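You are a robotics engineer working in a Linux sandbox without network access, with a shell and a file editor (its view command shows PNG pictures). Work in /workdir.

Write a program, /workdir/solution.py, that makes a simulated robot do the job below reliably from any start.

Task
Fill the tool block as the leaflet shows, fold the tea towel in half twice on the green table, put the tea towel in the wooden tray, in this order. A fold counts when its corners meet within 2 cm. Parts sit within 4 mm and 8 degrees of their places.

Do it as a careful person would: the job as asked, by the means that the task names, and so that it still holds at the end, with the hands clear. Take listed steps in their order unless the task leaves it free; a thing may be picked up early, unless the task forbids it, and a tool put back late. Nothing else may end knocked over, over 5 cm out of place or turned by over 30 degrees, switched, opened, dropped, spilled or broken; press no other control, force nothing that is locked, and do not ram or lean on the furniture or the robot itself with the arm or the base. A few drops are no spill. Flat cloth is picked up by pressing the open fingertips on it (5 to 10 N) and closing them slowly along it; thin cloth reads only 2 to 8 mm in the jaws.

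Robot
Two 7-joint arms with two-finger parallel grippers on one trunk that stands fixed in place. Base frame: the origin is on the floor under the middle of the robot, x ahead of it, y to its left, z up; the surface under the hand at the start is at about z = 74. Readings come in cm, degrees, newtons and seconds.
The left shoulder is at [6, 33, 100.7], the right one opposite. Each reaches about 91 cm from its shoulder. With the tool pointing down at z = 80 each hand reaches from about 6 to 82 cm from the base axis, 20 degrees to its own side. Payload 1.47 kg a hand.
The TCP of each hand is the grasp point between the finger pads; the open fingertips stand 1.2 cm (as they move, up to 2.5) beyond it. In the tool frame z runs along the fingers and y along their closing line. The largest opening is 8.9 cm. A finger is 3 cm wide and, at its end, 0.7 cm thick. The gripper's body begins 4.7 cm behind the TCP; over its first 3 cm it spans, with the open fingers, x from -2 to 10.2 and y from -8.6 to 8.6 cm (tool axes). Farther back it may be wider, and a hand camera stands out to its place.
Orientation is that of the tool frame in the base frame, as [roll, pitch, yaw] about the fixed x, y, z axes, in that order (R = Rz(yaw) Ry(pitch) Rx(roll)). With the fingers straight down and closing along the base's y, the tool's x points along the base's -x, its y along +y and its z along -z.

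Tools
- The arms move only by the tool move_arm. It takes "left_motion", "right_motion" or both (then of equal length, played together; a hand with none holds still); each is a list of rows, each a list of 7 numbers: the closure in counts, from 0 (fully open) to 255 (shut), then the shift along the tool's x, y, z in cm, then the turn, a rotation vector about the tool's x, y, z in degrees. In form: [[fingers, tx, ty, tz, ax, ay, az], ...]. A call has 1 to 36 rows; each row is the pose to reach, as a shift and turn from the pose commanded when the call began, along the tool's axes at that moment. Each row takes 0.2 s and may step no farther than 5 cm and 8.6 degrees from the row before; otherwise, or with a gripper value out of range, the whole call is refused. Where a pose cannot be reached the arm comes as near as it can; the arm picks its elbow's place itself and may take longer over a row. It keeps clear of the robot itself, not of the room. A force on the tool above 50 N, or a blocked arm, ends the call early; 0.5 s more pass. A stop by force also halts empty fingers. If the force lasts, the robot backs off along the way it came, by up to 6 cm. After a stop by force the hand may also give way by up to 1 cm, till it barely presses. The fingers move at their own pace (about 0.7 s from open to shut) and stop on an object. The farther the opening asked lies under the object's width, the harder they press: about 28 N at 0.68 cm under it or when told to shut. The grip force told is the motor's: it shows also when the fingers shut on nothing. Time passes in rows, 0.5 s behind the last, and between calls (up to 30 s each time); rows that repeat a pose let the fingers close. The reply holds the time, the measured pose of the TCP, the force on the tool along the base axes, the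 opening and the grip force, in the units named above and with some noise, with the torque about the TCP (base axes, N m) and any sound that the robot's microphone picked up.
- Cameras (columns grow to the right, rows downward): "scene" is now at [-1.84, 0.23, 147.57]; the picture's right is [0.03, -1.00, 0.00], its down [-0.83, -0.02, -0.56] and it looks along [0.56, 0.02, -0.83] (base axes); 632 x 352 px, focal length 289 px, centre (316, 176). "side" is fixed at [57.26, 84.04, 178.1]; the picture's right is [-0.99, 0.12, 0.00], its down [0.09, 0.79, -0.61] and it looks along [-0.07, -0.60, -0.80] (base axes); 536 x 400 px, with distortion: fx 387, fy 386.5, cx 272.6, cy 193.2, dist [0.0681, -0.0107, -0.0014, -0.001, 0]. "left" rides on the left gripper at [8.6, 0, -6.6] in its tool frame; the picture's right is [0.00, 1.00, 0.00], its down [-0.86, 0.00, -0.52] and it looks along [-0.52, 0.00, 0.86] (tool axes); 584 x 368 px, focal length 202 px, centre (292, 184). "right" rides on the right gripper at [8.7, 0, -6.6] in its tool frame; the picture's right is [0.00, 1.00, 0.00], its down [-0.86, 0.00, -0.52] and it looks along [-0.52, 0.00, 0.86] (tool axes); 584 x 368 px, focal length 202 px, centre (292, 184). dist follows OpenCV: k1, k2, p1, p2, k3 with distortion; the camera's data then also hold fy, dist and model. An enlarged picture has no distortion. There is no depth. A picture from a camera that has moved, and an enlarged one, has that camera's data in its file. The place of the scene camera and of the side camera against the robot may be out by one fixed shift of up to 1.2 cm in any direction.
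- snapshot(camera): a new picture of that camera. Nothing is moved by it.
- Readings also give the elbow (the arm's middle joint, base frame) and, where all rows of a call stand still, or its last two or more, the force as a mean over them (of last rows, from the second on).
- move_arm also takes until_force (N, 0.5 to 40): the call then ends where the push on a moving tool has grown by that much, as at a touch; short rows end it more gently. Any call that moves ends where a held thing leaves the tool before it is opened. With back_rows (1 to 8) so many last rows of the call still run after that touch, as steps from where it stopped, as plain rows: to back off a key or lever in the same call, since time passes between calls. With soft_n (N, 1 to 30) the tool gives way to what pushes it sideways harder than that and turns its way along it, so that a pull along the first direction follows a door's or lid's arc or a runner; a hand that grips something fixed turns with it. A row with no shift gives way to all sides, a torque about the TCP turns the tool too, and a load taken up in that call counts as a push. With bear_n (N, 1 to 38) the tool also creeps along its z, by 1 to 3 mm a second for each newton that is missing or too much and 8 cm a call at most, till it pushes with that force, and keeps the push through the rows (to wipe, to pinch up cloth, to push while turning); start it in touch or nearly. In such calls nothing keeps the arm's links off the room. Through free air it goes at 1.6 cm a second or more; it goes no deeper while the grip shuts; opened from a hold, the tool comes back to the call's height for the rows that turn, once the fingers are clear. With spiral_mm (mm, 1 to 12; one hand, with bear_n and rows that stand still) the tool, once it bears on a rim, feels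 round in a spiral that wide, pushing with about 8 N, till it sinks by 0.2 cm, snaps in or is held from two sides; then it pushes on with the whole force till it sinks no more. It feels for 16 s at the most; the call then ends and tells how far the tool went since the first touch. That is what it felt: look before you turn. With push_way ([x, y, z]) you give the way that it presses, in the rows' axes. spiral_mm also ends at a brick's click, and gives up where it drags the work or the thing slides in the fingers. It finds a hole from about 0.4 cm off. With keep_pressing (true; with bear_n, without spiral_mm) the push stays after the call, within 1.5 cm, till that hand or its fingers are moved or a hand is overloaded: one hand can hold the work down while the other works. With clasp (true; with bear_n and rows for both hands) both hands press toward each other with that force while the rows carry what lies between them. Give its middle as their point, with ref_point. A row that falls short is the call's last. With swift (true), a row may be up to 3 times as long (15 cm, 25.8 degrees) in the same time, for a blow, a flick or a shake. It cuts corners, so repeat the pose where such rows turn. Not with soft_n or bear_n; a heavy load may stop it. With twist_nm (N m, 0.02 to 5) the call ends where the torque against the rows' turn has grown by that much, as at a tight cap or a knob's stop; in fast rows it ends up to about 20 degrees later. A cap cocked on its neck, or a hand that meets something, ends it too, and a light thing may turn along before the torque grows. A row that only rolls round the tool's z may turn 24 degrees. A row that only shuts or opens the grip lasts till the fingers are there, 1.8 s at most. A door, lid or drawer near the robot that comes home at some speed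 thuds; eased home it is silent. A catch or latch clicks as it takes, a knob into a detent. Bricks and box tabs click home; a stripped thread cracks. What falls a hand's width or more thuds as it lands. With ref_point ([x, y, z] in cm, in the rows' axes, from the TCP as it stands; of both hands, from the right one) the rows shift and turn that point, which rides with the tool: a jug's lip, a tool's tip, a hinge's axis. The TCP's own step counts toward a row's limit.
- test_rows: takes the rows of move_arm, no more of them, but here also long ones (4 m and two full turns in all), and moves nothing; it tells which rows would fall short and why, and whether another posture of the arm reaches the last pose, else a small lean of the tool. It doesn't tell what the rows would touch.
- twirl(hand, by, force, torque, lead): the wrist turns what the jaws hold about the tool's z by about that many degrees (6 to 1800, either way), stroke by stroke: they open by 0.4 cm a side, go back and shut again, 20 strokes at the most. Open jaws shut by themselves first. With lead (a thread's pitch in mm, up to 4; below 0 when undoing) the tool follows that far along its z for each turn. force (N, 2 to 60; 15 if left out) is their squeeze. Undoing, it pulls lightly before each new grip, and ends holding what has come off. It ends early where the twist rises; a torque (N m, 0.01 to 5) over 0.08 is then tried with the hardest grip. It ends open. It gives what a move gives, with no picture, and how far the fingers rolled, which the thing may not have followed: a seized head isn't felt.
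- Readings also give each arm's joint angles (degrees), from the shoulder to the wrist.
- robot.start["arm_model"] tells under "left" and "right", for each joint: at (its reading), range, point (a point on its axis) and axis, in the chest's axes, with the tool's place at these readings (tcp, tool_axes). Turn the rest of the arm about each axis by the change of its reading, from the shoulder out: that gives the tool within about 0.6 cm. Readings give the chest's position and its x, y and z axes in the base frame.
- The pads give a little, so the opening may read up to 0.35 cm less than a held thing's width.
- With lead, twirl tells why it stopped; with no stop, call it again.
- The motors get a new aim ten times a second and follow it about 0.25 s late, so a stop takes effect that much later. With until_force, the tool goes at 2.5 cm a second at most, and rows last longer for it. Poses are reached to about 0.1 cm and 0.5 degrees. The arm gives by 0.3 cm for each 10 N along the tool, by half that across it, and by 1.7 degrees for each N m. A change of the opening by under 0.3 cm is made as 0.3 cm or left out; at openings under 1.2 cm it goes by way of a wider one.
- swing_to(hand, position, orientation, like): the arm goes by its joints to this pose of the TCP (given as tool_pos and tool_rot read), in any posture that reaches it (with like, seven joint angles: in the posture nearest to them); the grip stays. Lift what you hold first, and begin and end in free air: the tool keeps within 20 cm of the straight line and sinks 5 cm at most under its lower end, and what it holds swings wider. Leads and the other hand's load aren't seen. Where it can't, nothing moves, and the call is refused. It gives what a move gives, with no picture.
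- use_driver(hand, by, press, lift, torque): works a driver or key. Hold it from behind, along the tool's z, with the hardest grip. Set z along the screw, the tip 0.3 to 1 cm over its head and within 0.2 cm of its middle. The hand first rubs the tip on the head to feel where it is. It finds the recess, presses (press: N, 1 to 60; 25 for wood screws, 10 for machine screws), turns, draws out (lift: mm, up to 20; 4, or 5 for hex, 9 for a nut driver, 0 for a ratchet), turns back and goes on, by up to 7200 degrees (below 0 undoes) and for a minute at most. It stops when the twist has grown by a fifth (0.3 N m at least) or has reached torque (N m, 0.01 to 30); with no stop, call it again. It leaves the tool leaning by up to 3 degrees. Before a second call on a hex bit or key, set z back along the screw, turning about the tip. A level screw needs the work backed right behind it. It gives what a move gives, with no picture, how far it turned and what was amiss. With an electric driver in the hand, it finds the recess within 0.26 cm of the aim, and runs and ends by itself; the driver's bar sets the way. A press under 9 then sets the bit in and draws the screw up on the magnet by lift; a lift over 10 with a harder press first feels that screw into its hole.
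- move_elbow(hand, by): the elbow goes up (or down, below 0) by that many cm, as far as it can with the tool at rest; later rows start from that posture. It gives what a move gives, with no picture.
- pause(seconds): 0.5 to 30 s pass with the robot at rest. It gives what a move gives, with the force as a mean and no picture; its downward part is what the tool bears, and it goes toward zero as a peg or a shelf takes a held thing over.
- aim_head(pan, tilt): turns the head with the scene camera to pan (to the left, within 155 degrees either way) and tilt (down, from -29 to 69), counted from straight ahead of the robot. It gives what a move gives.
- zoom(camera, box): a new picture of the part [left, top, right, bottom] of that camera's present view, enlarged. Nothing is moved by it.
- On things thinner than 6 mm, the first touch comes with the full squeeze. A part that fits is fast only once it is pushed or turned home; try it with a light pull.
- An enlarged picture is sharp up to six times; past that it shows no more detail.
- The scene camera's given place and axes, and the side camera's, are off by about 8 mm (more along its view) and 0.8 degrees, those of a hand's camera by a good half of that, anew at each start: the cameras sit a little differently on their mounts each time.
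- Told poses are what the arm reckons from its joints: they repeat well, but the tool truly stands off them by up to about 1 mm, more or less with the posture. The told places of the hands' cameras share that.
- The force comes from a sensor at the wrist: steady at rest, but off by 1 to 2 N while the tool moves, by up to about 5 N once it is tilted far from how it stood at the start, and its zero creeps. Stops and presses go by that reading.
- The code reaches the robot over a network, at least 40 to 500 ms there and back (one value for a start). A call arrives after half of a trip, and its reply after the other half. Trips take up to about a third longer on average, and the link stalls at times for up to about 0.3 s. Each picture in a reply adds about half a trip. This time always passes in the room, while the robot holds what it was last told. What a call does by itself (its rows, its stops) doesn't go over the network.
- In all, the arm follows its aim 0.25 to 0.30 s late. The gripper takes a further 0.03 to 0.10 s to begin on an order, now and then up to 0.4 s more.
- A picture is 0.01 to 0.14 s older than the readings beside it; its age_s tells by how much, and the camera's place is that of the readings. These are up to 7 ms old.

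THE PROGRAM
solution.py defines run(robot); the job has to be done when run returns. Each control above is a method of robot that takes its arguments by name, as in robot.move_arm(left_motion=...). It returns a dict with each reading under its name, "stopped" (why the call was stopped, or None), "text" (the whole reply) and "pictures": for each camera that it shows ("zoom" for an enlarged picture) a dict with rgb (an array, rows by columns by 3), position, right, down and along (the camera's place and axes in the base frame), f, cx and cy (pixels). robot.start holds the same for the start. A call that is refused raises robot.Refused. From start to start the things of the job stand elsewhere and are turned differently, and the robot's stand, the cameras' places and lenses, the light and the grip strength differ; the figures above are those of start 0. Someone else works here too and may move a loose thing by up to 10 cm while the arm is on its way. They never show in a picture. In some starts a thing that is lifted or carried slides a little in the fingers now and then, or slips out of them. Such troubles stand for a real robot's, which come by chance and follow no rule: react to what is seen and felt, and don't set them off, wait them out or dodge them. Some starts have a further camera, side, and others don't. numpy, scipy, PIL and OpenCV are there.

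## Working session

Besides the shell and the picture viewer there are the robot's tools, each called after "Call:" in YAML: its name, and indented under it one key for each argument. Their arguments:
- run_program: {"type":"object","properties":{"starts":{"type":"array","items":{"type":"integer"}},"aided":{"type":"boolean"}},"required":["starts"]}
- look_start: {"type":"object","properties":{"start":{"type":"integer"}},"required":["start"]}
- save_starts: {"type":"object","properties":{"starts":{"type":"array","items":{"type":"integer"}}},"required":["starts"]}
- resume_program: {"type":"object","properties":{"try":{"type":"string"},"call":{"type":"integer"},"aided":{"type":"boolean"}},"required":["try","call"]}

Start 0 reads:
time_s: 0.0
left_tool_pos: [40.33, 22.68, 109.64]
left_tool_rot: [-180.0, 0.0, -180.0]
left_ft_force: [0.0, 0.0, 0.0]
left_ft_torque: [0.0, 0.0, 0.0]
left_width: 8.88
left_gripper_force: 0.0
left_joint angles: [36.1, -23.9, -15.1, 118.0, -6.1, 85.1, -157.2]
left_elbow: [1.0, 38.41, 129.49]
right_tool_pos: [43.49, -15.61, 102.43]
right_tool_rot: [180.0, -0.1, -179.9]
right_ft_force: [0.0, 0.0, 0.0]
right_ft_torque: [0.0, 0.0, 0.0]
right_width: 8.88
right_gripper_force: 0.1
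right_joint angles: [83.1, -21.1, -50.4, 120.1, -16.7, 74.4, -140.9]
right_elbow: [9.1, -40.88, 129.2]
chest position: [0.01, -0.01, 100.7]
chest axes: [[1.0, 0.0004, 0.0], [-0.0004, 1.0, 0.0], [0.0, 0.0, 1.0]]
head pan, tilt: [1.6, 56.0]
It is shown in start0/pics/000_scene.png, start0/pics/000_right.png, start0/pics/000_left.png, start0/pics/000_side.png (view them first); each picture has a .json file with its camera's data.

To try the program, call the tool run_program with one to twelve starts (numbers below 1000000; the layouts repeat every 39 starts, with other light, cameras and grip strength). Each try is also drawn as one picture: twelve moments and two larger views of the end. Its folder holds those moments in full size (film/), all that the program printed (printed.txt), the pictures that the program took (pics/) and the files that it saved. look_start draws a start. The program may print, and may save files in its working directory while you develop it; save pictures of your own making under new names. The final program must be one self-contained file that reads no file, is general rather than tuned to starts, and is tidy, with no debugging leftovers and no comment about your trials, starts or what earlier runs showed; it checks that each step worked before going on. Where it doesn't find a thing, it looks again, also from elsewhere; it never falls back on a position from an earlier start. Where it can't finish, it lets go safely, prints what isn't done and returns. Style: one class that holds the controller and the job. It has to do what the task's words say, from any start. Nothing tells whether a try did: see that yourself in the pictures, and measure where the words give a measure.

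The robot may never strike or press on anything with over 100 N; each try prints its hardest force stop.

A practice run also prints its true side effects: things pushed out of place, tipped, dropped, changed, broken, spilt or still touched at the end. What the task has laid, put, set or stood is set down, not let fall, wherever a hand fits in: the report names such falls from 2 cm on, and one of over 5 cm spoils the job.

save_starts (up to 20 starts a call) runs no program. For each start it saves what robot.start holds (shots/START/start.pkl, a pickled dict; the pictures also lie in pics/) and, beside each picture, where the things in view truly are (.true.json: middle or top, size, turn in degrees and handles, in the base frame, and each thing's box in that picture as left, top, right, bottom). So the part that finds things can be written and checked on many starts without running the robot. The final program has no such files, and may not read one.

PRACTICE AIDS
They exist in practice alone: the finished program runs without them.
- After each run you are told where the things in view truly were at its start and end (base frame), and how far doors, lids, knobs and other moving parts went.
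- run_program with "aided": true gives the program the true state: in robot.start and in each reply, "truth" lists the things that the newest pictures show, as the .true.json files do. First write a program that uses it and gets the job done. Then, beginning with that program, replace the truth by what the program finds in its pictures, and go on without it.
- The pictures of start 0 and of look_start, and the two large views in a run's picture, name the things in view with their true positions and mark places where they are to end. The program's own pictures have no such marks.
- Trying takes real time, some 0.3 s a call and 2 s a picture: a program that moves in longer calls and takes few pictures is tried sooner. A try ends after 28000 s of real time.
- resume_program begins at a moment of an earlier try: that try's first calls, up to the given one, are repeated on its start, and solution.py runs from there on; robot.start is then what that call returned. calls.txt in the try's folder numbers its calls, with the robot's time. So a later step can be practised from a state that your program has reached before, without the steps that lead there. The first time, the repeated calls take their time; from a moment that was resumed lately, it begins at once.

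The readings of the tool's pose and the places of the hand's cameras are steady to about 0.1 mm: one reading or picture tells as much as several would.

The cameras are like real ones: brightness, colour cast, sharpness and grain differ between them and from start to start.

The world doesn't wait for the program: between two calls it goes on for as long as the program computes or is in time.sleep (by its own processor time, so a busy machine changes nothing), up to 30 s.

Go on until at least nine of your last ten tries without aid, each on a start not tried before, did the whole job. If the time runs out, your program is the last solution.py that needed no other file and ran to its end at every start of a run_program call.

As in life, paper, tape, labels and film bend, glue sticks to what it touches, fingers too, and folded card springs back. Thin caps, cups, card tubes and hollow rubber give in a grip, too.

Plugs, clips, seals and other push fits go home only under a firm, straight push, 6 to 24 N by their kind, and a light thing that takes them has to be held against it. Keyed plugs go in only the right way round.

```bash
cd /workdir; ls -laR . | head -60; cat start0/pics/*.json; nproc; free -g; python3 -V
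```

```text
.:
total 16
drwxr-xr-x  4 agent agent 4096 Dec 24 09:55 .
drwxr-xr-x 22 root  root  4096 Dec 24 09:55 ..
drwxr-xr-x  2 agent agent 4096 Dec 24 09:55 pics
drwxr-xr-x  3 agent agent 4096 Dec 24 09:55 start0

./pics:
total 8
drwxr-xr-x 2 agent agent 4096 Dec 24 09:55 .
drwxr-xr-x 4 agent agent 4096 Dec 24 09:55 ..

./start0:
total 12
drwxr-xr-x 3 agent agent 4096 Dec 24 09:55 .
drwxr-xr-x 4 agent agent 4096 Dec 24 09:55 ..
drwxr-xr-x 2 agent agent 4096 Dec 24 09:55 pics

./start0/pics:
total 1284
drwxr-xr-x 2 agent agent   4096 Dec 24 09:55 .
drwxr-xr-x 3 agent agent   4096 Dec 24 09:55 ..
-rw-r--r-- 1 agent agent    195 Jan  1  1970 000_left.json
-rw-r--r-- 1 agent agent 355731 Jan  1  1970 000_left.png
-rw-r--r-- 1 agent agent    194 Jan  1  1970 000_right.json
-rw-r--r-- 1 agent agent 327040 Jan  1  1970 000_right.png
-rw-r--r-- 1 agent agent    194 Jan  1  1970 000_scene.json
-rw-r--r-- 1 agent agent 286553 Jan  1  1970 000_scene.png
-rw-r--r-- 1 agent agent    272 Jan  1  1970 000_side.json
-rw-r--r-- 1 agent agent 316284 Jan  1  1970 000_side.png
{"position": [31.63, 22.62, 116.15], "right": [-0.0009, 1.0, -0.0008], "down": [0.8557, 0.0012, 0.5174], "along": [0.5174, -0.0002, -0.8557], "f": 202.0, "cx": 292.0, "cy": 184.0, "age_s": 0.036}{"position": [34.82, -15.58, 109.13], "right": [-0.0027, 1.0, 0.0001], "down": [0.8563, 0.0023, 0.5165], "along": [0.5165, 0.0015, -0.8563], "f": 202.0, "cx": 292.0, "cy": 184.0, "age_s": 0.035}{"position": [-1.84, 0.23, 147.57], "right": [0.0278, -0.9996, 0.0], "down": [-0.8288, -0.0231, -0.559], "along": [0.5588, 0.0155, -0.8292], "f": 288.9, "cx": 316.0, "cy": 176.0, "age_s": 0.021}{"position": [57.26, 84.04, 178.1], "right": [-0.9929, 0.1186, 0.0], "down": [0.0943, 0.7894, -0.6066], "along": [-0.072, -0.6023, -0.795],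 "f": 387.0, "cx": 272.6, "cy": 193.2, "fy": 386.5, "dist": [0.0681, -0.0107, -0.0014, -0.001, 0], "model": "radial", "age_s": 0.114}2
               total        used        free      shared  buff/cache   available
Mem:               3           0           3           0           0           3
Swap:              0           0           0
Python 3.13.15
```

View /workdir/start0/pics/000_scene.png

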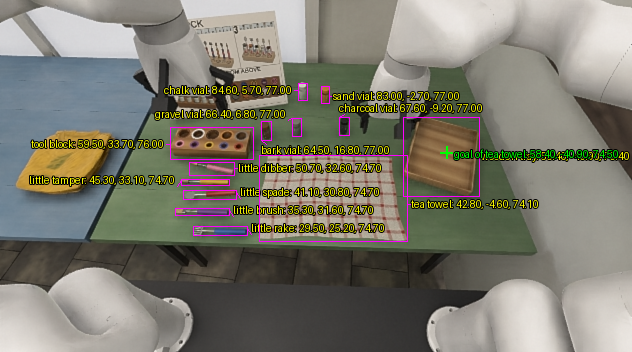

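View /workdir/start0/pics/000_right.png

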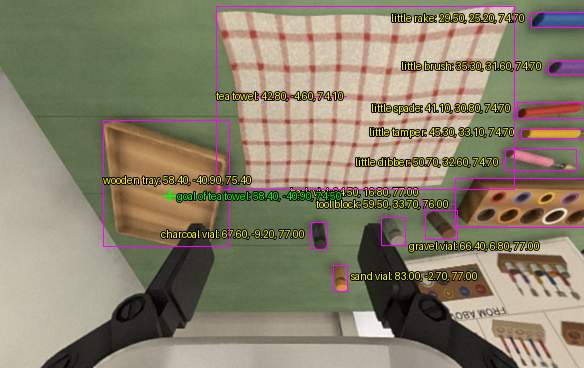

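View /workdir/start0/pics/000_left.png

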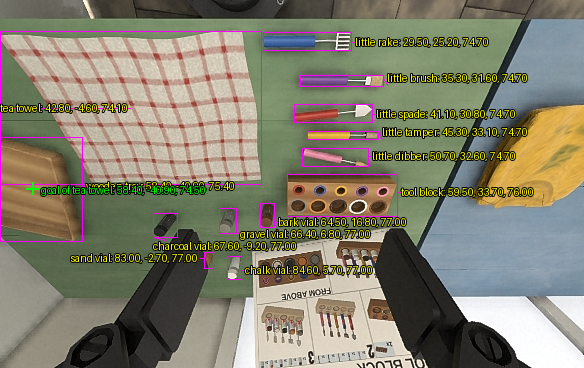

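View /workdir/start0/pics/000_side.png

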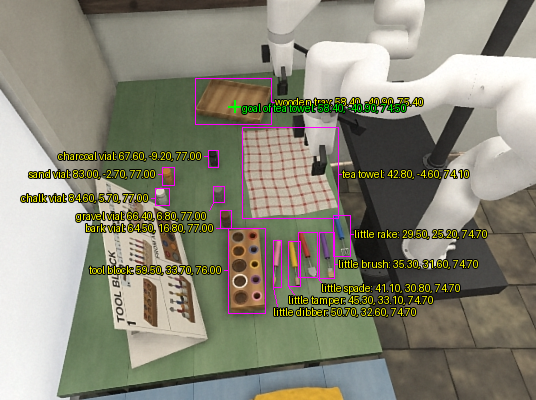

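Call:
save_starts:
  starts: [0,1,2,3,4,5,6,7,8,9,10,11,12,13,14,15,16,17,18,19]

```text
shots/0: start.pkl, pics/000_scene.true.json, pics/000_right.true.json, pics/000_left.true.json, pics/000_side.true.json
shots/1: start.pkl, pics/000_scene.true.json, pics/000_right.true.json, pics/000_left.true.json, pics/000_side.true.json
shots/2: start.pkl, pics/000_scene.true.json, pics/000_right.true.json, pics/000_left.true.json, pics/000_side.true.json
shots/3: start.pkl, pics/000_scene.true.json, pics/000_right.true.json, pics/000_left.true.json, pics/000_side.true.json
shots/4: start.pkl, pics/000_scene.true.json, pics/000_right.true.json, pics/000_left.true.json, pics/000_side.true.json
shots/5: start.pkl, pics/000_scene.true.json, pics/000_right.true.json, pics/000_left.true.json, pics/000_side.true.json
shots/6: start.pkl, pics/000_scene.true.json, pics/000_right.true.json, pics/000_left.true.json, pics/000_side.true.json
shots/7: start.pkl, pics/000_scene.true.json, pics/000_right.true.json, pics/000_left.true.json, pics/000_side.true.json
shots/8: start.pkl, pics/000_scene.true.json, pics/000_right.true.json, pics/000_left.true.json, pics/000_side.true.json
shots/9: start.pkl, pics/000_scene.true.json, pics/000_right.true.json, pics/000_left.true.json, pics/000_side.true.json
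shots/10: start.pkl, pics/000_scene.true.json, pics/000_right.true.json, pics/000_left.true.json, pics/000_side.true.json
shots/11: start.pkl, pics/000_scene.true.json, pics/000_right.true.json, pics/000_left.true.json, pics/000_side.true.json
shots/12: start.pkl, pics/000_scene.true.json, pics/000_right.true.json, pics/000_left.true.json, pics/000_side.true.json
shots/13: start.pkl, pics/000_scene.true.json, pics/000_right.true.json, pics/000_left.true.json, pics/000_side.true.json
shots/14: start.pkl, pics/000_scene.true.json, pics/000_right.true.json, pics/000_left.true.json, pics/000_side.true.json
shots/15: start.pkl, pics/000_scene.true.json, pics/000_right.true.json, pics/000_left.true.json, pics/000_side.true.json
shots/16: start.pkl, pics/000_scene.true.json, pics/000_right.true.json, pics/000_left.true.json, pics/000_side.true.json
shots/17: start.pkl, pics/000_scene.true.json, pics/000_right.true.json, pics/000_left.true.json, pics/000_side.true.json
shots/18: start.pkl, pics/000_scene.true.json, pics/000_right.true.json, pics/000_left.true.json, pics/000_side.true.json
shots/19: start.pkl, pics/000_scene.true.json, pics/000_right.true.json, pics/000_left.true.json, pics/000_side.true.json
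```

```bash
cd /workdir; ls -R shots | head -40; cat shots/0/pics/*scene*.true.json
```

```text
shots:
0
1
10
11
12
13
14
15
16
17
18
19
2
3
4
5
6
7
8
9

shots/0:
pics
start.pkl

shots/0/pics:
000_left.json
000_left.png
000_left.true.json
000_right.json
000_right.png
000_right.true.json
000_scene.json
000_scene.png
000_scene.true.json
000_side.json
000_side.png
000_side.true.json

{"time_s": 0.0, "things": [{"name": "tool block", "centre": [59.5, 33.7, 76.0], "size": [24.0, 9.2, 4.0], "yaw": 89.0, "tilt": 0, "foot_top_z": [74.0, 78.0], "box": [170, 127, 253, 159]}, {"name": "little spade", "centre": [41.1, 30.8, 74.7], "size": [2.2, 1.5, 15.2], "yaw": -174.0, "tilt": 90, "foot_top_z": [74.0, 75.5], "box": [183, 190, 236, 199]}, {"name": "little rake", "centre": [29.5, 25.2, 74.7], "size": [2.4, 1.5, 14.2], "yaw": -180.0, "tilt": 90, "foot_top_z": [74.0, 75.5], "box": [193, 226, 247, 235]}, {"name": "little tamper", "centre": [45.3, 33.1, 74.7], "size": [1.5, 1.5, 14.2], "yaw": -180.0, "tilt": 90, "foot_top_z": [74.0, 75.5], "box": [181, 179, 229, 185]}, {"name": "little brush", "centre": [35.3, 31.6, 74.7], "size": [1.6, 1.5, 14.8], "yaw": 179.0, "tilt": 90, "foot_top_z": [74.0, 75.5], "box": [175, 208, 229, 215]}, {"name": "little dibber", "centre": [50.7, 32.6, 74.7], "size": [1.5, 1.5, 15.0], "yaw": 167.0, "tilt": 90, "foot_top_z": [74.0, 75.5], "box": [189, 162, 234, 175]}, {"name": "gravel vial", "centre": [66.4, 6.8, 77.0], "size": [3.0, 3.0, 6.0], "yaw": 146.0, "tilt": 0, "foot_top_z": [74.0, 80.0], "box": [292, 118, 301, 136]}, {"name": "sand vial", "centre": [83.0, -2.7, 77.0], "size": [3.0, 3.0, 6.0], "yaw": 166.0, "tilt": 0, "foot_top_z": [74.0, 80.0], "box": [321, 86, 329, 103]}, {"name": "charcoal vial", "centre": [67.6, -9.2, 77.0], "size": [3.0, 3.0, 6.0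], "yaw": -148.0, "tilt": 0, "foot_top_z": [74.0, 80.0], "box": [339, 117, 349, 135]}, {"name": "chalk vial", "centre": [84.6, 5.7, 77.0], "size": [3.0, 3.0, 6.0], "yaw": 20.0, "tilt": 0, "foot_top_z": [74.0, 80.0], "box": [298, 83, 307, 100]}, {"name": "bark vial", "centre": [64.5, 16.8, 77.0], "size": [3.0, 3.0, 6.0], "yaw": -86.0, "tilt": 0, "foot_top_z": [74.0, 80.0], "box": [261, 121, 271, 140]}, {"name": "tea towel", "centre": [42.8, -4.6, 74.1], "corners": [[28.1, 14.7, 74.1], [28.8, -25.6, 74.1], [56.9, -24.7, 74.1], [56.2, 15.5, 74.1]], "top_z": 74.3, "own_corners": [[28.8, -25.6, 74.1], [56.9, -24.7, 74.1], [56.2, 15.5, 74.1], [28.1, 14.7, 74.1]], "lies_open": 1.0, "box": [259, 155, 407, 241]}, {"name": "green table", "top": [66.5, 0.0, 74.0], "size": [118.0, 78.0], "yaw": 90.0}, {"name": "wooden tray", "top": [58.4, -40.9, 74.5], "size": [18.4, 24.4], "yaw": 70.0}, {"name": "wooden tray", "centre": [58.4, -40.9, 75.4], "size": [20.0, 26.0, 2.8], "yaw": -110.0, "tilt": 0, "foot_top_z": [74.0, 76.8], "box": [403, 117, 479, 196]}]}
```

Call:
save_starts:
  starts: [20,21,22,23,24,25,26,27,28,29,30,31,32,33,34,35,36,37,38,39]

```text
shots/20: start.pkl, pics/000_scene.true.json, pics/000_right.true.json, pics/000_left.true.json, pics/000_side.true.json
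shots/21: start.pkl, pics/000_scene.true.json, pics/000_right.true.json, pics/000_left.true.json, pics/000_side.true.json
shots/22: start.pkl, pics/000_scene.true.json, pics/000_right.true.json, pics/000_left.true.json, pics/000_side.true.json
shots/23: start.pkl, pics/000_scene.true.json, pics/000_right.true.json, pics/000_left.true.json, pics/000_side.true.json
shots/24: start.pkl, pics/000_scene.true.json, pics/000_right.true.json, pics/000_left.true.json, pics/000_side.true.json
shots/25: start.pkl, pics/000_scene.true.json, pics/000_right.true.json, pics/000_left.true.json, pics/000_side.true.json
shots/26: start.pkl, pics/000_scene.true.json, pics/000_right.true.json, pics/000_left.true.json, pics/000_side.true.json
shots/27: start.pkl, pics/000_scene.true.json, pics/000_right.true.json, pics/000_left.true.json, pics/000_side.true.json
shots/28: start.pkl, pics/000_scene.true.json, pics/000_right.true.json, pics/000_left.true.json, pics/000_side.true.json
shots/29: start.pkl, pics/000_scene.true.json, pics/000_right.true.json, pics/000_left.true.json, pics/000_side.true.json
shots/30: start.pkl, pics/000_scene.true.json, pics/000_right.true.json, pics/000_left.true.json, pics/000_side.true.json
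shots/31: start.pkl, pics/000_scene.true.json, pics/000_right.true.json, pics/000_left.true.json, pics/000_side.true.json
shots/32: start.pkl, pics/000_scene.true.json, pics/000_right.true.json, pics/000_left.true.json, pics/000_side.true.json
shots/33: start.pkl, pics/000_scene.true.json, pics/000_right.true.json, pics/000_left.true.json, pics/000_side.true.json
shots/34: start.pkl, pics/000_scene.true.json, pics/000_right.true.json, pics/000_left.true.json, pics/000_side.true.json
shots/35: start.pkl, pics/000_scene.true.json, pics/000_right.true.json, pics/000_left.true.json, pics/000_side.true.json
shots/36: start.pkl, pics/000_scene.true.json, pics/000_right.true.json, pics/000_left.true.json, pics/000_side.true.json
shots/37: start.pkl, pics/000_scene.true.json, pics/000_right.true.json, pics/000_left.true.json, pics/000_side.true.json
shots/38: start.pkl, pics/000_scene.true.json, pics/000_right.true.json, pics/000_left.true.json, pics/000_side.true.json
shots/39: start.pkl, pics/000_scene.true.json, pics/000_right.true.json, pics/000_left.true.json, pics/000_side.true.json
```

```bash
cd /workdir; mkdir -p dev view; python3 -c "
import pickle,pprint
s=pickle.load(open('shots/0/start.pkl','rb'))
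for k,v in s.items():
    if k=='pictures':
        for c,p in v.items(): print(c,{a:(b if a!='rgb' else b.shape) for a,b in p.items()})
    else: print(k,repr(v)[:3000])
"
python3 -c "
import cv2,numpy as np,scipy,PIL
print(cv2.__version__,np.__version__,scipy.__version__,PIL.__version__)
for a in range(0,20,10):
  ims=[cv2.imread(f'shots/{i}/pics/000_scene.png') for i in range(a,a+10)]
  print([i.shape for i in ims])
  ims=[cv2.resize(i,(632,352)) for i in ims]
  for k,i in enumerate(ims): cv2.putText(i,str(a+k),(5,20),0,0.7,(0,0,255),2)
  cv2.imwrite(f'view/m{a}.png',np.vstack([np.hstack(ims[k:k+2]) for k in range(0,10,2)]))
"; pip list 2>/dev/null
```

```text
stopped None
text 'time_s: 0.0\nleft_tool_pos: [40.33, 22.68, 109.64]\nleft_tool_rot: [-180.0, 0.0, -180.0]\nleft_ft_force: [0.0, 0.0, 0.0]\nleft_ft_torque: [0.0, 0.0, 0.0]\nleft_width: 8.88\nleft_gripper_force: 0.0\nleft_joint angles: [36.1, -23.9, -15.1, 118.0, -6.1, 85.1, -157.2]\nleft_elbow: [1.0, 38.41, 129.49]\nright_tool_pos: [43.49, -15.61, 102.43]\nright_tool_rot: [180.0, -0.1, -179.9]\nright_ft_force: [0.0, 0.0, 0.0]\nright_ft_torque: [0.0, 0.0, 0.0]\nright_width: 8.88\nright_gripper_force: 0.1\nright_joint angles: [83.1, -21.1, -50.4, 120.1, -16.7, 74.4, -140.9]\nright_elbow: [9.1, -40.88, 129.2]\nchest position: [0.01, -0.01, 100.7]\nchest axes: [[1.0, 0.0004, 0.0], [-0.0004, 1.0, 0.0], [0.0, 0.0, 1.0]]\nhead pan, tilt: [1.6, 56.0]'
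time_s 0.0
left_tool_pos [40.33, 22.68, 109.64]
left_tool_rot [-180.0, 0.0, -180.0]
left_ft_force [0.0, 0.0, 0.0]
left_ft_torque [0.0, 0.0, 0.0]
left_width 8.88
left_gripper_force 0.0
left_joint angles [36.1, -23.9, -15.1, 118.0, -6.1, 85.1, -157.2]
left_elbow [1.0, 38.41, 129.49]
right_tool_pos [43.49, -15.61, 102.43]
right_tool_rot [180.0, -0.1, -179.9]
right_ft_force [0.0, 0.0, 0.0]
right_ft_torque [0.0, 0.0, 0.0]
right_width 8.88
right_gripper_force 0.1
right_joint angles [83.1, -21.1, -50.4, 120.1, -16.7, 74.4, -140.9]
right_elbow [9.1, -40.88, 129.2]
chest position [0.01, -0.01, 100.7]
chest axes [[1.0, 0.0004, 0.0], [-0.0004, 1.0, 0.0], [0.0, 0.0, 1.0]]
head pan, tilt [1.6, 56.0]
scene {'position': array([ -1.84,   0.23, 147.57]), 'right': array([ 0.0278, -0.9996,  0.    ]), 'down': array([-0.8288, -0.0231, -0.559 ]), 'along': array([ 0.5588,  0.0155, -0.8292]), 'f': 288.9, 'cx': 316.0, 'cy': 176.0, 'age_s': 0.021, 'rgb': (352, 632, 3)}
right {'position': array([ 34.82, -15.58, 109.13]), 'right': array([-2.7e-03,  1.0e+00,  1.0e-04]), 'down': array([0.8563, 0.0023, 0.5165]), 'along': array([ 0.5165,  0.0015, -0.8563]), 'f': 202.0, 'cx': 292.0, 'cy': 184.0, 'age_s': 0.035, 'rgb': (368, 584, 3)}
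left {'position': array([ 31.63,  22.62, 116.15]), 'right': array([-9.e-04,  1.e+00, -8.e-04]), 'down': array([0.8557, 0.0012, 0.5174]), 'along': array([ 5.174e-01, -2.000e-04, -8.557e-01]), 'f': 202.0, 'cx': 292.0, 'cy': 184.0, 'age_s': 0.036, 'rgb': (368, 584, 3)}
side {'position': array([ 57.26,  84.04, 178.1 ]), 'right': array([-0.9929,  0.1186,  0.    ]), 'down': array([ 0.0943,  0.7894, -0.6066]), 'along': array([-0.072 , -0.6023, -0.795 ]), 'f': 387.0, 'cx': 272.6, 'cy': 193.2, 'fy': 386.5, 'dist': array([ 0.0681, -0.0107, -0.0014, -0.001 ,  0.    ]), 'model': 'radial', 'age_s': 0.114, 'rgb': (400, 536, 3)}
arm_model {'left': {'at': [36.14, -23.87, -15.06, 118.04, -6.06, 85.12, -157.15], 'range': [[-175.0, 175.0], [-116.0, 118.0], [-175.0, 175.0], [-3.0, 181.0], [-175.0, 175.0], [-95.0, 178.0], [-175.0, 175.0]], 'point': [[6.0, 33.0, 0.0], [6.0, 33.0, 0.0], [-3.57, 39.99, 26.79], [0.97, 38.36, 28.85], [33.35, 25.62, 33.61], [33.35, 25.62, 33.61], [40.35, 22.67, 23.91]], 'axis': [[0.0, 0.0, -1.0], [0.5898, 0.8076, 0.0], [0.3268, -0.2386, -0.9145], [0.3776, 0.92, -0.1052], [-0.9183, 0.3866, 0.085], [0.388, 0.9217, 0.0], [0.0, 0.0, 1.0]], 'slides': [False, False, False, False, False, False, False], 'tcp': [40.35, 22.67, 8.93], 'tool_axes': [[-1.0, -0.0003, 0.0], [-0.0003, 1.0, 0.0], [0.0, 0.0, -1.0]]}, 'right': {'at': [83.1, -21.09, -50.45, 120.14, -16.69, 74.35, -140.86], 'range': [[-175.0, 175.0], [-116.0, 118.0], [-175.0, 175.0], [-3.0, 181.0], [-175.0, 175.0], [-95.0, 178.0], [-175.0, 175.0]], 'point': [[6.0, -33.0, 0.0], [6.0, -33.0, 0.0], [4.73, -43.47, 27.34], [9.13, -40.86, 28.54], [37.63, -20.45, 26.43], [37.63, -20.45, 26.43], [43.5, -15.63, 16.72]], 'axis': [[0.0, 0.0, 1.0], [-0.9928, 0.1202, 0.0], [-0.0432, -0.3572, 0.933], [-0.5457, 0.7907, 0.2774], [0.7455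, 0.6093, -0.2703], [-0.6326, 0.7745, 0.001], [-0.0011, 0.0004, -1.0]], 'slides': [False, False, False, False, False, False, False], 'tcp': [43.48, -15.63, 1.74], 'tool_axes': [[-1.0, -0.0018, 0.0011], [-0.0018, 1.0, 0.0004], [-0.0011, 0.0004, -1.0]]}}
4.12.0 2.3.5 1.16.1 12.3.0
[(352, 632, 3), (352, 632, 3), (352, 632, 3), (352, 632, 3), (352, 632, 3), (352, 632, 3), (352, 632, 3), (352, 632, 3), (352, 632, 3), (352, 632, 3)]
[(352, 632, 3), (352, 632, 3), (352, 632, 3), (352, 632, 3), (352, 632, 3), (352, 632, 3), (352, 632, 3), (352, 632, 3), (352, 632, 3), (352, 632, 3)]
```

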